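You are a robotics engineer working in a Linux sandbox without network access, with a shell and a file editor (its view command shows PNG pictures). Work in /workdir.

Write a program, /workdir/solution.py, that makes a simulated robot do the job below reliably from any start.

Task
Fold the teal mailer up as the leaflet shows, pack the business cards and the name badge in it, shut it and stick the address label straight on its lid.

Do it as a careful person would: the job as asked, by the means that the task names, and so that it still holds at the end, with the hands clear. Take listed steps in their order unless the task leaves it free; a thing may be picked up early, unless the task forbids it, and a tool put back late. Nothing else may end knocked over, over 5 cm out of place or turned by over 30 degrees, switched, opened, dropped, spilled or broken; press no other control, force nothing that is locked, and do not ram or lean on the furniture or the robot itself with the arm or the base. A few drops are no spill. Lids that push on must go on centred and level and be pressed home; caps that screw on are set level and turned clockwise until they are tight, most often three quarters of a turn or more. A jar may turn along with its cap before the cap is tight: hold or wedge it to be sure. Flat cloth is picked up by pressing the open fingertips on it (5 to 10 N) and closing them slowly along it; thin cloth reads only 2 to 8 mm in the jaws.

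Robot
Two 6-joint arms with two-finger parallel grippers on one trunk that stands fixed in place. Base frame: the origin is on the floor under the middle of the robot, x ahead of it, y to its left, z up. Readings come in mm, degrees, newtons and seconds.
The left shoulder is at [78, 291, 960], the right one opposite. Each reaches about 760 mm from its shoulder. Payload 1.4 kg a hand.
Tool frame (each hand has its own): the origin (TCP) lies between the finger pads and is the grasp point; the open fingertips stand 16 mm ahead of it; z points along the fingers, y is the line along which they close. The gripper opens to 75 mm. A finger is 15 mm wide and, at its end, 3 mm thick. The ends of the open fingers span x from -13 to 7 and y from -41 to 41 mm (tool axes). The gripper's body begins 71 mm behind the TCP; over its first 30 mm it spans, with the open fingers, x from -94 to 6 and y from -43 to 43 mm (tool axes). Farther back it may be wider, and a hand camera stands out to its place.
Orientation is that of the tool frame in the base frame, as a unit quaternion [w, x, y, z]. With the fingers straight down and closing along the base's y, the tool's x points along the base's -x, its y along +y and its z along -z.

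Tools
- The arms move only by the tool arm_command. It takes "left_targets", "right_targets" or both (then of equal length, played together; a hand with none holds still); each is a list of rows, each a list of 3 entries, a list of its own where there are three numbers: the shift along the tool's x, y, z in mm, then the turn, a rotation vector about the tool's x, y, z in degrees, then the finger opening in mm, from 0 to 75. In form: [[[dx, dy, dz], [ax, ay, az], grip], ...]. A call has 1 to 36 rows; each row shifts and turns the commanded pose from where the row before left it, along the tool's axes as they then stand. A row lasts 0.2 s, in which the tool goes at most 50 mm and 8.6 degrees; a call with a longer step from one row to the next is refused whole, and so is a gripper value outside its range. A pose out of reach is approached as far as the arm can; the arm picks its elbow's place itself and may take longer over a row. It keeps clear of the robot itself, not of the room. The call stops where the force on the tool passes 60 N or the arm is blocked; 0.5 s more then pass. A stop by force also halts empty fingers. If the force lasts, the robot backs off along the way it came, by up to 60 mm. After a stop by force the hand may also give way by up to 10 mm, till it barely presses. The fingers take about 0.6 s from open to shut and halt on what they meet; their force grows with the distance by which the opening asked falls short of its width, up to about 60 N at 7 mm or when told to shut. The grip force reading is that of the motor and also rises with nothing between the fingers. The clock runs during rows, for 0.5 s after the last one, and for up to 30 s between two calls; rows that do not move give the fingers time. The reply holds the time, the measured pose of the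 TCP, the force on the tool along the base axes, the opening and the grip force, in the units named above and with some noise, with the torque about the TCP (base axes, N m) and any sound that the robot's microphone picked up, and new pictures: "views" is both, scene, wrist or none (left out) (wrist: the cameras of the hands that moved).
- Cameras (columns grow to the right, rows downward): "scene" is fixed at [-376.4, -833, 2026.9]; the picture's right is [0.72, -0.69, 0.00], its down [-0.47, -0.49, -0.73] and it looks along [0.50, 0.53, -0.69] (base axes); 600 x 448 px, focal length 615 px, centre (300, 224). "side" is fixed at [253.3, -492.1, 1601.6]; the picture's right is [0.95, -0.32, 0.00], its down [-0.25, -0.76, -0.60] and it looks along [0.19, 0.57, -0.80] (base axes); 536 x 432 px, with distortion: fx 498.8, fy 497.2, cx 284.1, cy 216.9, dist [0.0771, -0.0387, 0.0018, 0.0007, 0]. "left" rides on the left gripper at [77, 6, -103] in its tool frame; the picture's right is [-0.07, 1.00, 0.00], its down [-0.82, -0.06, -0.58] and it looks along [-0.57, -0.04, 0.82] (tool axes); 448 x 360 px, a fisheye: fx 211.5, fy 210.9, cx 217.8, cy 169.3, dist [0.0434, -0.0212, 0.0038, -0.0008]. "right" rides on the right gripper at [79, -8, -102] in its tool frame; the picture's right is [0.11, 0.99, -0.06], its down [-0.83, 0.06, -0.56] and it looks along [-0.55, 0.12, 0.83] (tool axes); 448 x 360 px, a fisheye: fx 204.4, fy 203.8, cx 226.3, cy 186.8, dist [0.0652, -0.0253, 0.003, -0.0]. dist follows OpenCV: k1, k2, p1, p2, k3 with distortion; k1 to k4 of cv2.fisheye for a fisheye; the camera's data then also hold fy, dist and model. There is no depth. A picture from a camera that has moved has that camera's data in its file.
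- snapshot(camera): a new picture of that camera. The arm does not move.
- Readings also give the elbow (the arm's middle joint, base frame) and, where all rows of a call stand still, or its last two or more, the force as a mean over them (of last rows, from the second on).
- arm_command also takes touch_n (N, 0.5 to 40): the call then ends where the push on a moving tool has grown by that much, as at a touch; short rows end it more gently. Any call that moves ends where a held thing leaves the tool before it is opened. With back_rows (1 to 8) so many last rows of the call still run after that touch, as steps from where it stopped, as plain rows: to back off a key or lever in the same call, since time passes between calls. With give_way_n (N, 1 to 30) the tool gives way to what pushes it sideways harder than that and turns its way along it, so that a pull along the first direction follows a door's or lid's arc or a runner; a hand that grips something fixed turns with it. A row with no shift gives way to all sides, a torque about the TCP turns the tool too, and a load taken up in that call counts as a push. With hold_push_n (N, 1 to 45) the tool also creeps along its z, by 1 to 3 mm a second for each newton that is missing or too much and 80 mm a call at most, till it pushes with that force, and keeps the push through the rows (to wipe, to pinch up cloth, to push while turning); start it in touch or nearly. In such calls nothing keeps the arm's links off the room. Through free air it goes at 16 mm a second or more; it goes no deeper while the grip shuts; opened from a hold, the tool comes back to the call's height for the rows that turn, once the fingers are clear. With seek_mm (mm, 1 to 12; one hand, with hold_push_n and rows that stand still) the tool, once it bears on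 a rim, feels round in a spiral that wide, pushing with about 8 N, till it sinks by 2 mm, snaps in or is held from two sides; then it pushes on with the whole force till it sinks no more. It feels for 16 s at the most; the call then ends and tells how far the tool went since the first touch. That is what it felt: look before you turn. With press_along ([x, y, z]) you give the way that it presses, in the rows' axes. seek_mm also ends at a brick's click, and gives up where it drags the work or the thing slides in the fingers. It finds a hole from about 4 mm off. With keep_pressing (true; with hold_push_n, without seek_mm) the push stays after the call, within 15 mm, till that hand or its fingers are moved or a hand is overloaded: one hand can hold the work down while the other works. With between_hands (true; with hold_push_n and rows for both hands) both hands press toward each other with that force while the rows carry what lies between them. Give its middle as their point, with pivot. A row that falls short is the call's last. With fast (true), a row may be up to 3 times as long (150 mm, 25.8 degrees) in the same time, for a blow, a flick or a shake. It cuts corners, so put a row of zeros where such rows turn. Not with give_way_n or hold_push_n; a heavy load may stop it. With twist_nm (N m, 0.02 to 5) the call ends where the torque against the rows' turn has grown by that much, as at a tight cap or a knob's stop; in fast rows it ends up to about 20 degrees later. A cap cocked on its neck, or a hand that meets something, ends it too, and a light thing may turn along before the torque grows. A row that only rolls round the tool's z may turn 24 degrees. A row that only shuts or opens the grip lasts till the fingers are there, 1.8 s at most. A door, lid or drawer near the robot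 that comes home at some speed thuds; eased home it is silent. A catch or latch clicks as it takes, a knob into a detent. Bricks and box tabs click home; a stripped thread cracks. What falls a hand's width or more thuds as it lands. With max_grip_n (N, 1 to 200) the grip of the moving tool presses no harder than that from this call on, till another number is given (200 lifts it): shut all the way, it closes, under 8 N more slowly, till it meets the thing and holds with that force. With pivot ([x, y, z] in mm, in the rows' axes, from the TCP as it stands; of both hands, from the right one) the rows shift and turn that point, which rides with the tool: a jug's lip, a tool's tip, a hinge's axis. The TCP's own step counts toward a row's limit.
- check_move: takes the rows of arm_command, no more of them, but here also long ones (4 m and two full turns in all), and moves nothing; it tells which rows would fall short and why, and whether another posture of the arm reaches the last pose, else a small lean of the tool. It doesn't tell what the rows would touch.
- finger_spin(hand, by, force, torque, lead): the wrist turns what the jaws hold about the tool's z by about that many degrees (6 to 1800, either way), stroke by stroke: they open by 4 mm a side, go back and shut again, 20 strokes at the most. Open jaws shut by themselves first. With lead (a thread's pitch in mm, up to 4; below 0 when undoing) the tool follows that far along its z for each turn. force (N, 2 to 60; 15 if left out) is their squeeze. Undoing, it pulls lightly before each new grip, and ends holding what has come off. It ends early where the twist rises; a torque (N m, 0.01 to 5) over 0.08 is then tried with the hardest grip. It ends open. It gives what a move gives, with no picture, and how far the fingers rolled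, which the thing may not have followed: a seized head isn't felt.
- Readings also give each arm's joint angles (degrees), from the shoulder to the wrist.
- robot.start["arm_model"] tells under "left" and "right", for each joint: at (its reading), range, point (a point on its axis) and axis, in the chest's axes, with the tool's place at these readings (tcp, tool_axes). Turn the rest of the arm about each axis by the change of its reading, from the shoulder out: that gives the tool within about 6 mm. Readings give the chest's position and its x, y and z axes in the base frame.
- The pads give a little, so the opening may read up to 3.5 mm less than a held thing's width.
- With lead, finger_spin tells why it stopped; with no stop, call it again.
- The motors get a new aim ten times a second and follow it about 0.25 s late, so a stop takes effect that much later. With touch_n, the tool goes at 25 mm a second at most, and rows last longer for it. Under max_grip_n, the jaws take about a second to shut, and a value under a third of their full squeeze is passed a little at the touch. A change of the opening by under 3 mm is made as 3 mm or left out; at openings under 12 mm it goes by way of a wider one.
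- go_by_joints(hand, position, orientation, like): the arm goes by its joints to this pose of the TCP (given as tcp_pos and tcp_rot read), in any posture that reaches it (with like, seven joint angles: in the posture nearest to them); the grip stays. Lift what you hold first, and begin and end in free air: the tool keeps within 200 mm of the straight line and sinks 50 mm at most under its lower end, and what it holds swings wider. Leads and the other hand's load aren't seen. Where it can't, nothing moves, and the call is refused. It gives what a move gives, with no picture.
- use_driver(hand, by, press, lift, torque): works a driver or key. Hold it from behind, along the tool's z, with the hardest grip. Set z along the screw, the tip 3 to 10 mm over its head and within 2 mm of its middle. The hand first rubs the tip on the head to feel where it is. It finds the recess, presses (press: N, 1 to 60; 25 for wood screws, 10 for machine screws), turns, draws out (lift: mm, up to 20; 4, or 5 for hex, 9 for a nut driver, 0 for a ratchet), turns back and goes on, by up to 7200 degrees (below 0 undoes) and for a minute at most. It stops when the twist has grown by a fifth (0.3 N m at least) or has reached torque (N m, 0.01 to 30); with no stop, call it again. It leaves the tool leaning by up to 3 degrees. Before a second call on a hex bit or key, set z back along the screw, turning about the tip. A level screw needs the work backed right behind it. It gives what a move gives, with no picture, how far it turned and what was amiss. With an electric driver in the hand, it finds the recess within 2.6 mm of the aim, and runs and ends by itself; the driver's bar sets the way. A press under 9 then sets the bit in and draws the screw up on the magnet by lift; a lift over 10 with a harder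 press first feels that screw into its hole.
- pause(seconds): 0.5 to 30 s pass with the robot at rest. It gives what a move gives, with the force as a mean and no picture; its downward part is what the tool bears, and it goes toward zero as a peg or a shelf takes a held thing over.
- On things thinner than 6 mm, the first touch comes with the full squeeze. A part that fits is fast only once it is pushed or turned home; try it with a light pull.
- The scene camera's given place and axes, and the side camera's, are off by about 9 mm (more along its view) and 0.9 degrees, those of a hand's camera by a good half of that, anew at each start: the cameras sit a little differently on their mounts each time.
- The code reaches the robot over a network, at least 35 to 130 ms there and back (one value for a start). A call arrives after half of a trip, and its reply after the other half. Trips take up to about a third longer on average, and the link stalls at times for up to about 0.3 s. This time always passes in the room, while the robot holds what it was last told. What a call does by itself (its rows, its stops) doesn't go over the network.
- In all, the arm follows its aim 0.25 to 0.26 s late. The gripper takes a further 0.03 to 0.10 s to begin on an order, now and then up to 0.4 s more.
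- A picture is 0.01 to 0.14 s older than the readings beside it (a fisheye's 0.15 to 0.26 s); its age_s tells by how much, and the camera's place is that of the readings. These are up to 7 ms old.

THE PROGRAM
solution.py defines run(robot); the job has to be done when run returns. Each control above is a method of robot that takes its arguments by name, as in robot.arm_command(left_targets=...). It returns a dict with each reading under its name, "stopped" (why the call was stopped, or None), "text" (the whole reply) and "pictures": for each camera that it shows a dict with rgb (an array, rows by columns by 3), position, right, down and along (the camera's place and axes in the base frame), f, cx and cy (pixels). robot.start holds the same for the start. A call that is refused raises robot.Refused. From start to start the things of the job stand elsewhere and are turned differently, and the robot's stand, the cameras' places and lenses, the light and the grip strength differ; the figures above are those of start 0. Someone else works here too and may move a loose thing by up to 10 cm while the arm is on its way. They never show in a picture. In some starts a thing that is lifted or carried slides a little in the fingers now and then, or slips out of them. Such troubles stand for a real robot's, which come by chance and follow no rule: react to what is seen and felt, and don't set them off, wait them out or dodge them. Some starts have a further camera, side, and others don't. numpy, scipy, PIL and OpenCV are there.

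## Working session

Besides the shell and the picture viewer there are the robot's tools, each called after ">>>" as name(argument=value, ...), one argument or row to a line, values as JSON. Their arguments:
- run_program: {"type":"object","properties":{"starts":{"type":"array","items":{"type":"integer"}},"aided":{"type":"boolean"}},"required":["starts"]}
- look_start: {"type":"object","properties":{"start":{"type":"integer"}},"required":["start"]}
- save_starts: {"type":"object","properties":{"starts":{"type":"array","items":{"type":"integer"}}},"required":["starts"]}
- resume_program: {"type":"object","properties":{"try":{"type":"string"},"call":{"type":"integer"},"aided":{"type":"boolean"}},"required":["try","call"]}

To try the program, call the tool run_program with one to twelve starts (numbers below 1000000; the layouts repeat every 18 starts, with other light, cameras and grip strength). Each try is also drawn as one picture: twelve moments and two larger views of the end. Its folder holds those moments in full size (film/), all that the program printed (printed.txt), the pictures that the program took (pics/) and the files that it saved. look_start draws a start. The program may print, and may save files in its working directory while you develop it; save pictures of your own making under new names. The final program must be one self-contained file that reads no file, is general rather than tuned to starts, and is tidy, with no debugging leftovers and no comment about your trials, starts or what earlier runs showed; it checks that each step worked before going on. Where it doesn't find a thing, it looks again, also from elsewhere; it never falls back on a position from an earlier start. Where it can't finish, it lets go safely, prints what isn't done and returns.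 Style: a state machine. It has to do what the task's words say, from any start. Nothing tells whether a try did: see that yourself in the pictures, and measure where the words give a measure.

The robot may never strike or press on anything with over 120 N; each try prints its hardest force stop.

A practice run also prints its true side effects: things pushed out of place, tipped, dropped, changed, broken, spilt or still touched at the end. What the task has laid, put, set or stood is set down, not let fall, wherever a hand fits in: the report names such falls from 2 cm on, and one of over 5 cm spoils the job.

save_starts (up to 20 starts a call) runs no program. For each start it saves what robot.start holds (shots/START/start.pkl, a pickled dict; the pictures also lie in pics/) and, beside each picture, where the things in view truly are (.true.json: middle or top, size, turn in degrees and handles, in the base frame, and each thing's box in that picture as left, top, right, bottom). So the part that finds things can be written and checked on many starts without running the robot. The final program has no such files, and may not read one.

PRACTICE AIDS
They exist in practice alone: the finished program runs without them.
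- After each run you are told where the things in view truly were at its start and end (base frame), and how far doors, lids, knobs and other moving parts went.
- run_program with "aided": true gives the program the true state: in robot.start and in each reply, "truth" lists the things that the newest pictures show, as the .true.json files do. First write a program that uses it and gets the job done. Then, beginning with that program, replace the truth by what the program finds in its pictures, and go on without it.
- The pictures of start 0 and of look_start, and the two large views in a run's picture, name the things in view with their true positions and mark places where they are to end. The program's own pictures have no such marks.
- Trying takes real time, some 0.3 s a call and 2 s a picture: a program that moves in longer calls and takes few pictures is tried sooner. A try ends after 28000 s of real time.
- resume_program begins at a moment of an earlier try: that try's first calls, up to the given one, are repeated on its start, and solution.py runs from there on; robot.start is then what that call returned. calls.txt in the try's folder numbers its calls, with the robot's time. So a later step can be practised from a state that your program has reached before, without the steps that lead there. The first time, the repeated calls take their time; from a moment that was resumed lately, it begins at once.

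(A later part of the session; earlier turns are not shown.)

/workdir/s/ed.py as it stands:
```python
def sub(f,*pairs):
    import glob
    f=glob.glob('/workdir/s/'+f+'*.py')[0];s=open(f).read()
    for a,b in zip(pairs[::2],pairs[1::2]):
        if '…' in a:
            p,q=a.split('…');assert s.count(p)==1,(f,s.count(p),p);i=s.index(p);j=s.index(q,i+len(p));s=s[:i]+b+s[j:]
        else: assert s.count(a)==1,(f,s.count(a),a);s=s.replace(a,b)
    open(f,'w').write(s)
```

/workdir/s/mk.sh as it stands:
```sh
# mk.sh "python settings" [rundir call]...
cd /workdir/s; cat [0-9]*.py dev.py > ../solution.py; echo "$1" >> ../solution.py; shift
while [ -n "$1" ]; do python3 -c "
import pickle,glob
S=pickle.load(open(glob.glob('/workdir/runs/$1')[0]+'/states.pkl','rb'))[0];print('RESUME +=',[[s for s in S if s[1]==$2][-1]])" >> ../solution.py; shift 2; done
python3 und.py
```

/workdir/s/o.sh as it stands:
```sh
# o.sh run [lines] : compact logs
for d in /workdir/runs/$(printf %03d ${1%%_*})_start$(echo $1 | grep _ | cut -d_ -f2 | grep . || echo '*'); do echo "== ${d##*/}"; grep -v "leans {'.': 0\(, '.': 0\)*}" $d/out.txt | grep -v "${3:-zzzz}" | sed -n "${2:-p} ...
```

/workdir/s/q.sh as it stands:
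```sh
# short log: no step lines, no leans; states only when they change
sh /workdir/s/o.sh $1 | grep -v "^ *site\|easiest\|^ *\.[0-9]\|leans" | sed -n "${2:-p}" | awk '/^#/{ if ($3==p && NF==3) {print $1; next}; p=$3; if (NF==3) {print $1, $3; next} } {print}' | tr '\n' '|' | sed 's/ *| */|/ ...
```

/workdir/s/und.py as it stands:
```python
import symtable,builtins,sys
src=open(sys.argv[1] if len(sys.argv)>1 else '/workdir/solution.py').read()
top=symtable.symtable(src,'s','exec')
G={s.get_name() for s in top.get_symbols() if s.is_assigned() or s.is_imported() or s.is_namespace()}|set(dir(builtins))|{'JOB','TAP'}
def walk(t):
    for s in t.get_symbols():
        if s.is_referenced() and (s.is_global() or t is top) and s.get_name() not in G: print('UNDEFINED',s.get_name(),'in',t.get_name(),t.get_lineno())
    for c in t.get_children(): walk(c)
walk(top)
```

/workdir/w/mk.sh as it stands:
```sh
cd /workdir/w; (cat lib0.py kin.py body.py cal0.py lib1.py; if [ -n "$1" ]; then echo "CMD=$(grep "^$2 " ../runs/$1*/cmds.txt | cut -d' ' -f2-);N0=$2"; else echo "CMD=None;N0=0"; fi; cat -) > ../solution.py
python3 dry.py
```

>>> resume_program(
  try="138_start251",
  call=202,
)

```text
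start 251: the program ran to its end; ended at 718 s after 189 calls; force stops 0; side effects: none; picture: runs/141_start251/film.png
truly, at the start (base frame, mm): teal mailer middle [468.0, -238.0, 748.0], turned -114.0 degrees; business cards middle [374.0, -532.0, 756.0], turned 155.0 degrees; teal mailer inside top [471.0, -239.0, 749.0], turned -114.0 degrees; name badge middle [618.0, -515.0, 755.0], turned 102.0 degrees; address label middle [693.0, 32.0, 822.0], turned -90.0 degrees; teal mailer right inner wall middle [389.0, -413.0, 748.0], turned to 0.0 degrees (shut 90.0, open 0.0); teal mailer right wall top middle [402.0, -385.0, 748.0], turned to 0.0 degrees (shut 90.0, open 0.0); teal mailer right front ear middle [342.0, -316.0, 748.0], turned to -0.0 degrees (shut 90.0, open 0.0); teal mailer right outer wall middle [415.0, -356.0, 748.0], turned to 0.0 degrees (shut 90.0, open 0.0); teal mailer left front ear middle [443.0, -92.0, 748.0], turned to -0.0 degrees (shut 90.0, open 0.0); teal mailer front wall middle [391.0, -203.0, 748.0], turned to 0.0 degrees (shut 90.0, open 0.0); teal mailer right back ear middle [493.0, -383.0, 748.0], turned to 0.0 degrees (shut 90.0, open 0.0); teal mailer left outer wall middle [521.0, -119.0, 748.0], turned to 0.0 degrees (shut 90.0, open 0.0); teal mailer left wall top middle [534.0, -90.0, 748.0], turned to 0.0 degrees (shut 90.0, open 0.0); teal mailer left inner wall middle [546.0, -62.0, 748.0], turned to 0.0 degrees (shut 90.0, open 0.0); teal mailer right lid wing middle [575.0, -411.0, 748.0], turned to 0.0 degrees (shut 90.0, open 0.0)
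truly, at the end (base frame, mm): teal mailer middle [439.0, -191.0, 748.0], turned -105.0 degrees; business cards middle [462.0, -543.0, 756.0], turned 148.0 degrees; teal mailer inside top [442.0, -193.0, 749.0], turned -105.0 degrees; name badge middle [558.0, -471.0, 755.0], turned 161.0 degrees; address label middle [693.0, 32.0, 822.0], turned -90.0 degrees; teal mailer right inner wall middle [388.0, -377.0, 748.0], turned to 0.0 degrees (shut 90.0, open 0.0); name slat middle [416.0, -720.0, 764.0], turned -105.0 degrees; name slat middle [379.0, -710.0, 764.0], turned -105.0 degrees; slat holder middle [434.0, -724.0, 754.0], turned -105.0 degrees; name slat middle [452.0, -729.0, 764.0], turned -105.0 degrees; name slat middle [343.0, -701.0, 764.0], turned -105.0 degrees; name slat middle [489.0, -739.0, 764.0], turned -105.0 degrees; teal mailer right wall top middle [396.0, -347.0, 748.0], turned to 0.0 degrees (shut 90.0, open 0.0); teal mailer right back ear middle [486.0, -331.0, 748.0], turned to 0.2 degrees (shut 90.0, open 0.0); name slat middle [526.0, -748.0, 764.0], turned -105.0 degrees; teal mailer right lid wing middle [571.0, -346.0, 748.0], turned to 0.2 degrees (shut 90.0, open 0.0)
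truly, parts that move: teal mailer right inner wall turns from 90 (shut) to 0 (open) degrees: 0 at the start, 0 to 0 on the way, 0 at the end; teal mailer right wall top turns from 90 (shut) to 0 (open) degrees: 0 at the start, 0 to 0 on the way, 0 at the end; teal mailer right front ear turns from 90 (shut) to 0 (open) degrees: -0 at the start, -1.2 to 0.1 on the way, -1.2 at the end; teal mailer right outer wall turns from 90 (shut) to 0 (open) degrees: 0 at the start, 0 to 0.2 on the way, -0 at the end; teal mailer left front ear turns from 90 (shut) to 0 (open) degrees: -0 at the start, -12.5 to -0 on the way, -1.2 at the end; teal mailer front wall turns from 90 (shut) to 0 (open) degrees: 0 at the start, 0 to 144 on the way, 85.8 at the end; teal mailer right back ear turns from 90 (shut) to 0 (open) degrees: 0 at the start, 0 to 0.2 on the way, 0.2 at the end; teal mailer left outer wall turns from 90 (shut) to 0 (open) degrees: 0 at the start, 0 to 0.1 on the way, 0 at the end
```

>>> resume_program(
  try="129_start200",
  call=144,
)

```text
start 200: the program ran to its end; ended at 557 s after 222 calls; force stops 0; side effects: none; picture: runs/142_start200/film.png
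truly, at the start (base frame, mm): teal mailer middle [524.0, 171.0, 745.0], turned 109.0 degrees; business cards middle [495.0, -233.0, 752.0], turned -18.0 degrees; teal mailer inside top [521.0, 170.0, 746.0], turned 109.0 degrees; name badge middle [444.0, -78.0, 752.0], turned 55.0 degrees; address label middle [407.0, 435.0, 819.0], turned -75.0 degrees; teal mailer right lid wing middle [328.0, 223.0, 745.0], turned to 0.0 degrees (shut 90.0, open 0.0); teal mailer lid middle [367.0, 116.0, 745.0], turned to -0.0 degrees (shut 90.0, open 0.0); teal mailer right back ear middle [406.0, 260.0, 745.0], turned to 0.0 degrees (shut 90.0, open 0.0); name slat middle [430.0, -392.0, 761.0], turned -83.0 degrees; teal mailer tuck flap middle [292.0, 90.0, 745.0], turned to -0.0 degrees (shut 90.0, open 0.0); teal mailer back wall middle [445.0, 144.0, 745.0], turned to -0.0 degrees (shut 90.0, open 0.0); name slat middle [468.0, -387.0, 761.0], turned -83.0 degrees; teal mailer right outer wall middle [481.0, 294.0, 745.0], turned to -0.0 degrees (shut 90.0, open 0.0); teal mailer right wall top middle [471.0, 324.0, 745.0], turned to 0.0 degrees (shut 90.0, open 0.0); teal mailer left lid wing middle [403.0, 8.0, 745.0], turned to 0.0 degrees (shut 90.0, open 0.0); teal mailer right inner wall middle [461.0, 353.0, 745.0], turned to 0.0 degrees (shut 90.0, open 0.0)
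truly, at the end (base frame, mm): teal mailer middle [524.0, 171.0, 745.0], turned 109.0 degrees; business cards middle [521.0, -202.0, 752.0], turned 12.0 degrees; teal mailer inside top [521.0, 170.0, 746.0], turned 109.0 degrees; name badge middle [393.0, -231.0, 752.0], turned 12.0 degrees; address label middle [407.0, 435.0, 819.0], turned -75.0 degrees; name slat middle [543.0, -378.0, 761.0], turned -83.0 degrees; name slat middle [505.0, -383.0, 761.0], turned -83.0 degrees; slat holder middle [524.0, -380.0, 751.0], turned -83.0 degrees; name slat middle [581.0, -374.0, 761.0], turned -83.0 degrees; name slat middle [468.0, -387.0, 761.0], turned -83.0 degrees; name slat middle [619.0, -369.0, 761.0], turned -83.0 degrees; name slat middle [430.0, -392.0, 761.0], turned -83.0 degrees; teal mailer left inner wall middle [588.0, -10.0, 745.0], turned to 0.0 degrees (shut 90.0, open 0.0); teal mailer left wall top middle [578.0, 19.0, 745.0], turned to 0.0 degrees (shut 90.0, open 0.0); teal mailer left back ear middle [487.0, 28.0, 745.0], turned to 0.0 degrees (shut 90.0, open 0.0); teal mailer left lid wing middle [403.0, 8.0, 745.0], turned to 0.0 degrees (shut 90.0, open 0.0)
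truly, parts that move: teal mailer right lid wing turns from 90 (shut) to 0 (open) degrees: 0 at the start, 0 to 0 on the way, 0 at the end; teal mailer lid turns from 90 (shut) to 0 (open) degrees: -0 at the start, -0 to -0 on the way, -0 at the end; teal mailer right back ear turns from 90 (shut) to 0 (open) degrees: 0 at the start, 0 to 0 on the way, 0 at the end; teal mailer tuck flap turns from 90 (shut) to 0 (open) degrees: -0 at the start, -0 to -0 on the way, -0 at the end; teal mailer back wall turns from 90 (shut) to 0 (open) degrees: -0 at the start, -0 to -0 on the way, -0 at the end; teal mailer right outer wall turns from 90 (shut) to 0 (open) degrees: -0 at the start, -0 to -0 on the way, -0 at the end; teal mailer right wall top turns from 90 (shut) to 0 (open) degrees: 0 at the start, 0 to 0 on the way, 0 at the end; teal mailer left lid wing turns from 90 (shut) to 0 (open) degrees: 0 at the start, 0 to 0 on the way, 0 at the end
```

```bash
cd /workdir/runs; cat > ../s/dr.sh <<'E'
for d in $(ls -d /workdir/runs/* | tail -$1); do echo "== $d"; grep -v "easiest\|^    M" $d/out.txt | sed 's/^ *//; s/aside \(.\).*/\1|/; s/^r \([0-9.]*\) 0.[0-2]$/r\1/; s/^g \([0-9.]*\) /\1:/' | tr '\n' ' ' | cut -c1-1800; echo; done
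E
sh ../s/dr.sh 2
```

```text
== /workdir/runs/141_start251
#202 t417 drill r41.0 38.4:1.8 r40.4 38.2:4.2 grasp -0.8 38.2 4.0 n| r62.0 59.2:0.4 r61.2 59.0:9.4 grasp -0.9 59.0 8.9 b| r41.0 38.4:2.3 grasp -1.2 38.4 2.3 n| r41.0 38.4:2.5 grasp -1.2 38.4 2.2 n| r62.0 59.2:5.3 grasp -1.4 59.2 5.5 b| r41.0 38.0:5.9 grasp -1.6 38.0 5.8 n| r41.0 38.4:2.4 grasp -1.2 38.4 2.6 n| r62.0 59.2:0.1 r62.0 59.2:0.4 r61.2 59.2:8.3 grasp -0.6 59.2 8.8 b| r42.0 39.0:0.1 r40.8 38.4:3.1 grasp -1.0 38.4 2.8 n| r41.0 38.4:2.8 grasp -1.2 38.4 2.4 n| r62.0 59.0:5.4 grasp -1.6 59.0 4.7 b| #391 t718 real 239 cpu 13 MB 148 

== /workdir/runs/142_start200
#144 t227 drill r37.0 34.0:0.1 r37.0 34.0:0.1 r35.9 33.3:2.5 grasp -1.2 33.3 1.8 n| r58.8 56.6:3.9 r58.5 56.6:5.1 grasp -0.5 56.6 5.9 b| r37.4 34.4:0.1 r36.6 33.7:1.9 grasp -1.5 33.7 1.7 n| r37.7 34.8:0.2 r37.0 34.0:0.0 r37.0 34.0:0.8 r35.9 32.9:2.4 grasp -1.6 32.9 2.0 n| r58.8 56.6:3.5 r58.5 56.2:11.2 grasp -0.9 56.2 11.1 b| r37.4 34.4:0.1 r37.4 34.4:0.6 r36.3 33.7:1.2 r35.5 32.9:2.4 grasp -1.2 32.9 2.9 n| r37.0 34.0:0.0 r37.0 36.3:0.1 r36.3 33.3:0.6 r36.3 33.3:2.0 grasp -1.6 33.3 1.9 n| r58.8 56.6:3.3 r58.5 56.6:6.1 grasp -0.5 56.6 6.2 b| r37.4 34.4:0.1 r37.4 34.4:0.0 r36.6 33.7:0.2 r35.5 32.9:2.4 grasp -1.2 32.9 2.9 n| r37.0 34.0:0.0 r 37.0 0.3 36.3:0.0 r36.3 33.3:1.1 r35.5 32.6:1.9 grasp -1.5 32.6 1.9 n| r58.8 56.6:3.8 r58.5 56.6:5.4 grasp -0.5 56.6 5.4 b| #366 t557 real 249 cpu 14 MB 151 
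```

```bash
cd /workdir/s; cat > /tmp/e.py <<'E'
from ed import sub
sub('60', """                    arm.squeeze = force
""", """                    arm.squeeze, opening = force, arm.width + 0.7       # too small a change to move the jaws
""")
E
PYTHONPATH=. python3 /tmp/e.py; sh mk.sh "$(cat /tmp/patch.txt)" 138_start243 438 138_start239 144
```

```text
(no output)
```

>>> resume_program(
  try="138_start243",
  call=438,
)

```text
start 243: the program ran to its end; ended at 1319 s after 192 calls; force stops 0; side effects: none; picture: runs/143_start243/film.png
truly, at the start (base frame, mm): teal mailer middle [445.0, 105.0, 743.0], turned -92.0 degrees; business cards middle [576.0, -150.0, 751.0], turned 20.0 degrees; teal mailer inside top [449.0, 105.0, 744.0], turned -92.0 degrees; name badge middle [704.0, -105.0, 750.0], turned -92.0 degrees; address label middle [588.0, 427.0, 818.0], turned -109.0 degrees; teal mailer left front ear middle [367.0, 230.0, 743.0], turned to -0.0 degrees (shut 90.0, open 0.0); name slat middle [558.0, -370.0, 758.0], turned -78.0 degrees; teal mailer front wall middle [361.0, 108.0, 743.0], turned to 0.0 degrees (shut 90.0, open 0.0); name slat middle [593.0, -363.0, 758.0], turned -78.0 degrees; teal mailer left outer wall middle [450.0, 235.0, 743.0], turned to 0.0 degrees (shut 90.0, open 0.0); teal mailer left wall top middle [451.0, 266.0, 743.0], turned to 0.0 degrees (shut 90.0, open 0.0); teal mailer left inner wall middle [452.0, 297.0, 743.0], turned to 0.0 degrees (shut 90.0, open 0.0); teal mailer right front ear middle [358.0, -15.0, 743.0], turned to -0.0 degrees (shut 90.0, open 0.0); name slat middle [628.0, -355.0, 758.0], turned -78.0 degrees; slat holder middle [645.0, -351.0, 749.0], turned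 -78.0 degrees; teal mailer left back ear middle [532.0, 224.0, 743.0], turned to 0.0 degrees (shut 90.0, open 0.0)
truly, at the end (base frame, mm): teal mailer middle [421.0, 25.0, 743.0], turned -87.0 degrees; business cards middle [565.0, -554.0, 751.0], turned -27.0 degrees; teal mailer inside top [425.0, 25.0, 744.0], turned -87.0 degrees; name badge middle [490.0, -226.0, 750.0], turned -170.0 degrees; address label middle [588.0, 427.0, 818.0], turned -109.0 degrees; name slat middle [558.0, -370.0, 758.0], turned -78.0 degrees; name slat middle [593.0, -363.0, 758.0], turned -78.0 degrees; name slat middle [628.0, -355.0, 758.0], turned -78.0 degrees; slat holder middle [645.0, -351.0, 749.0], turned -78.0 degrees; sign base middle [771.0, -603.0, 754.0], turned -78.0 degrees; name slat middle [663.0, -347.0, 758.0], turned -78.0 degrees; name slat middle [698.0, -340.0, 758.0], turned -78.0 degrees; grooved post middle [649.0, -811.0, 835.0], turned -78.0 degrees; name slat middle [732.0, -332.0, 758.0], turned -78.0 degrees; post holder middle [683.0, -804.0, 757.0], turned -78.0 degrees; teal mailer left lid wing middle [470.0, 141.0, 857.0], turned to -3.2 degrees (shut 90.0, open 0.0)
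truly, parts that move: teal mailer left front ear turns from 90 (shut) to 0 (open) degrees: -0 at the start, -19.5 to 154.6 on the way, 89.5 at the end; teal mailer front wall turns from 90 (shut) to 0 (open) degrees: 0 at the start, 0 to 146.1 on the way, 89.2 at the end; teal mailer left outer wall turns from 90 (shut) to 0 (open) degrees: 0 at the start, 0 to 90.5 on the way, 89.6 at the end; teal mailer left wall top turns from 90 (shut) to 0 (open) degrees: 0 at the start, 0 to 102.9 on the way, 96.7 at the end; teal mailer left inner wall turns from 90 (shut) to 0 (open) degrees: 0 at the start, 0 to 106.3 on the way, 83.6 at the end; teal mailer right front ear turns from 90 (shut) to 0 (open) degrees: -0 at the start, -19.5 to 147 on the way, 89.5 at the end; teal mailer left back ear turns from 90 (shut) to 0 (open) degrees: 0 at the start, -22.2 to 154.2 on the way, 89.5 at the end; teal mailer right outer wall turns from 90 (shut) to 0 (open) degrees: 0 at the start, 0 to 90.5 on the way, 89.6 at the end
```

>>> resume_program(
  try="138_start239",
  call=144,
)

```text
start 239: the program ran to its end; ended at 606 s after 251 calls; force stops 0; side effects: none; picture: runs/144_start239/film.png
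truly, at the start (base frame, mm): teal mailer middle [428.0, 38.0, 754.0], turned -95.0 degrees; business cards middle [471.0, -292.0, 762.0], turned 172.0 degrees; teal mailer inside top [432.0, 38.0, 755.0], turned -95.0 degrees; name badge middle [328.0, -326.0, 761.0], turned 157.0 degrees; address label middle [622.0, 307.0, 828.0], turned -91.0 degrees; teal mailer left front ear middle [358.0, 168.0, 754.0], turned to -0.0 degrees (shut 90.0, open 0.0); teal mailer right inner wall middle [410.0, -153.0, 754.0], turned to 0.0 degrees (shut 90.0, open 0.0); teal mailer front wall middle [345.0, 46.0, 754.0], turned to 0.0 degrees (shut 90.0, open 0.0); teal mailer right wall top middle [413.0, -122.0, 754.0], turned to 0.0 degrees (shut 90.0, open 0.0); teal mailer right front ear middle [334.0, -76.0, 754.0], turned to -0.0 degrees (shut 90.0, open 0.0); teal mailer right outer wall middle [416.0, -91.0, 754.0], turned to 0.0 degrees (shut 90.0, open 0.0); teal mailer left outer wall middle [440.0, 168.0, 754.0], turned to 0.0 degrees (shut 90.0, open 0.0); teal mailer left wall top middle [443.0, 199.0, 754.0], turned to 0.0 degrees (shut 90.0, open 0.0); teal mailer left inner wall middle [446.0, 229.0, 754.0], turned to 0.0 degrees (shut 90.0, open 0.0); teal mailer right back ear middle [498.0, -92.0, 754.0], turned to 0.0 degrees (shut 90.0, open 0.0); teal mailer left back ear middle [522.0, 152.0, 754.0], turned to 0.0 degrees (shut 90.0, open 0.0)
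truly, at the end (base frame, mm): teal mailer middle [428.0, 38.0, 754.0], turned -95.0 degrees; business cards middle [444.0, -335.0, 762.0], turned 175.0 degrees; teal mailer inside top [432.0, 38.0, 755.0], turned -95.0 degrees; name badge middle [581.0, -381.0, 761.0], turned 171.0 degrees; address label middle [622.0, 307.0, 828.0], turned -91.0 degrees; name slat middle [403.0, -504.0, 770.0], turned -100.0 degrees; name slat middle [440.0, -510.0, 770.0], turned -100.0 degrees; slat holder middle [421.0, -507.0, 760.0], turned -100.0 degrees; name slat middle [366.0, -498.0, 770.0], turned -100.0 degrees; name slat middle [476.0, -517.0, 770.0], turned -100.0 degrees; name slat middle [329.0, -491.0, 770.0], turned -100.0 degrees; teal mailer right inner wall middle [410.0, -153.0, 754.0], turned to 0.0 degrees (shut 90.0, open 0.0); name slat middle [513.0, -523.0, 770.0], turned -100.0 degrees; teal mailer right wall top middle [413.0, -122.0, 754.0], turned to 0.0 degrees (shut 90.0, open 0.0); teal mailer right outer wall middle [416.0, -91.0, 754.0], turned to 0.0 degrees (shut 90.0, open 0.0); teal mailer right back ear middle [498.0, -92.0, 754.0], turned to 0.0 degrees (shut 90.0, open 0.0)
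truly, parts that move: teal mailer left front ear turns from 90 (shut) to 0 (open) degrees: -0 at the start, -0 to -0 on the way, -0 at the end; teal mailer right inner wall turns from 90 (shut) to 0 (open) degrees: 0 at the start, 0 to 0 on the way, 0 at the end; teal mailer front wall turns from 90 (shut) to 0 (open) degrees: 0 at the start, 0 to 0 on the way, 0 at the end; teal mailer right wall top turns from 90 (shut) to 0 (open) degrees: 0 at the start, 0 to 0 on the way, 0 at the end; teal mailer right front ear turns from 90 (shut) to 0 (open) degrees: -0 at the start, -0 to -0 on the way, -0 at the end; teal mailer right outer wall turns from 90 (shut) to 0 (open) degrees: 0 at the start, 0 to 0 on the way, 0 at the end; teal mailer left outer wall turns from 90 (shut) to 0 (open) degrees: 0 at the start, 0 to 0 on the way, 0 at the end; teal mailer left wall top turns from 90 (shut) to 0 (open) degrees: 0 at the start, 0 to 0 on the way, 0 at the end
```

```bash
cd /workdir/s; sh dr.sh 2; sh q.sh 138_235 '/fold_sides/,/press_lid/p' 2000; sh q.sh 138_243 '/fold_back/,/fold_ears/p' 1200
```

```text
== /workdir/runs/143_start243
#438 t1020 drill r39.0 36.8:3.9 grasp -0.7 36.8 4.3 n| r54.8 51.9:2.3 r54.9 51.9:0.1 r53.9 51.9:5.5 grasp -0.7 51.9 5.3 b| r39.9 36.9:0.1 r38.9 36.8:3.7 grasp -0.7 36.8 3.8 n| r39.8 36.9:1.1 r38.9 36.6:3.8 grasp -0.7 36.6 4.0 n| r54.6 51.9:1.7 r54.9 52.0:0.3 r54.0 51.9:4.5 r 53.9 0.3 51.9:5.5 grasp -0.7 51.9 5.3 b| r39.9 36.9:0.2 r39.0 36.6:3.5 grasp -0.7 36.6 3.2 n| r39.6 36.8:1.3 r38.9 36.6:4.6 grasp -0.7 36.6 4.1 n| r54.6 51.9:6.3 grasp -0.7 51.9 6.4 b| r39.9 36.9:0.4 r38.9 36.6:3.9 grasp -0.7 36.6 4.1 n| r39.6 36.9:1.7 r38.9 36.6:4.1 grasp -0.7 36.6 3.6 n| r54.6 51.9:7.0 grasp -0.7 51.9 6.5 b| #630 t1319 real 247 cpu 13 MB 149 

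== /workdir/runs/144_start239
#144 t232 drill r37.0 34.0:0.0 r37.0 34.0:0.2 r36.0 33.3:1.1 r35.3 32.7:7.2 grasp -0.7 32.7 7.4 n| r57.8 57.4:0.4 r56.4 54.1:5.4 grasp -0.7 54.1 5.2 b| r37.0 36.3:0.1 r 36.3 0.3 33.3:0.9 r 36.3 0.3 33.3:0.1 r35.3 33.0:3.0 grasp -0.7 33.0 3.1 n| r37.0 34.0:0.1 r36.0 33.3:1.5 r36.3 33.3:0.3 r35.3 32.7:7.2 grasp -0.7 32.7 7.0 n| r57.8 55.4:3.3 r56.4 54.1:9.9 grasp -0.7 54.1 9.8 b| r37.0 34.0:0.0 r37.0 34.0:0.0 r36.0 33.3:2.4 grasp -0.7 33.3 2.0 n| r37.0 36.3:0.0 r36.3 33.3:2.1 grasp -0.7 33.3 1.6 r36.3 33.3:1.2 r35.3 32.7:7.6 grasp -0.7 32.7 7.4 n| r57.8 54.5:0.3 r56.4 54.1:10.3 grasp -0.7 54.1 10.7 b| r37.0 36.3:0.2 r36.3 33.3:1.6 r35.3 32.7:6.4 grasp -0.7 32.7 7.0 n| r36.6 36.3:0.7 r36.3 33.3:0.9 r36.3 33.7:0.5 r35.6 33.0:3.1 grasp -0.7 33.0 2.8 n| r57.1 54.1:6.7 grasp -0.7 54.1 6.6 b| #395 t606 real 287 cpu 14 MB 151 

#317 fold_sides|!#336 heard: click, click|M 420,-4/-93 ba=87 ro=91 rt=91 ri=93|#344|fold_sides: the left hand does not hold what it should|#358|M 421,-42/-94 LID=-4 lo=57 lt=-31 li=78 rbe=90|!#382 heard: click, click|M 423,-52/-95 lo=92 lt=92 li=92|#390|#390 pack|g 56.8 5.3|grasp 0.4 56.8 5.9|M 422,-53/-95 lt=88|M 424,-53/-95|#413|#416|g 36.6 9.9|grasp 0.4 36.6 9.9|M 422,-52/-95|M 423,-53/-95|#439|#442|#442 fold_wings|M 422,-52/-96 lw=101|#457|M 422,-52/-96 rw=100|#471|#471 fold_flap|M 422,-53/-97 LID=0 fl=62|#489|#489 shut|M 395,-70/-98|shut: something holds the right hand back|#524|M 392,-70/-96|M 390,-69/-96 LID=86 fl=90|#572|#572 press_lid|

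#232 fold_back|M 453,72/-99|rake 33.5 [ 699.3 -112.6 758.2] -2.5 -107.0|g 36.4 7.9|grasp 0.4 36.4 8.0|aside name badge [ 485 -230 758.2] 8.5 53.3|fold_back: the left hand does not hold what it should|#262|M 420,107/-108 lfe=-9 rfe=-7|M 420,106/-108|M 439,25/-82 fr=81|M 437,7/-84 fr=86 ba=39|#298|rake 0.0 [ 483.9 -231.4 758.3] -170.7 -57.0|g 36.1 11.5|grasp 0.4 36.1 10.7|aside name badge [ 605 -200 758.2] 15.3 50.0|M 437,9/-84 fr=69 ba=89 LID=7|#333|#333 fold_ears|
```

```bash
cd /workdir/s; sed -i "/LOG('r', arm.width/d" 60_motion.py; mkdir -p ../bak/145; cp [0-9]*.py ../bak/145; sh mk.sh "VERBOSE=0"
```

```text
(no output)
```

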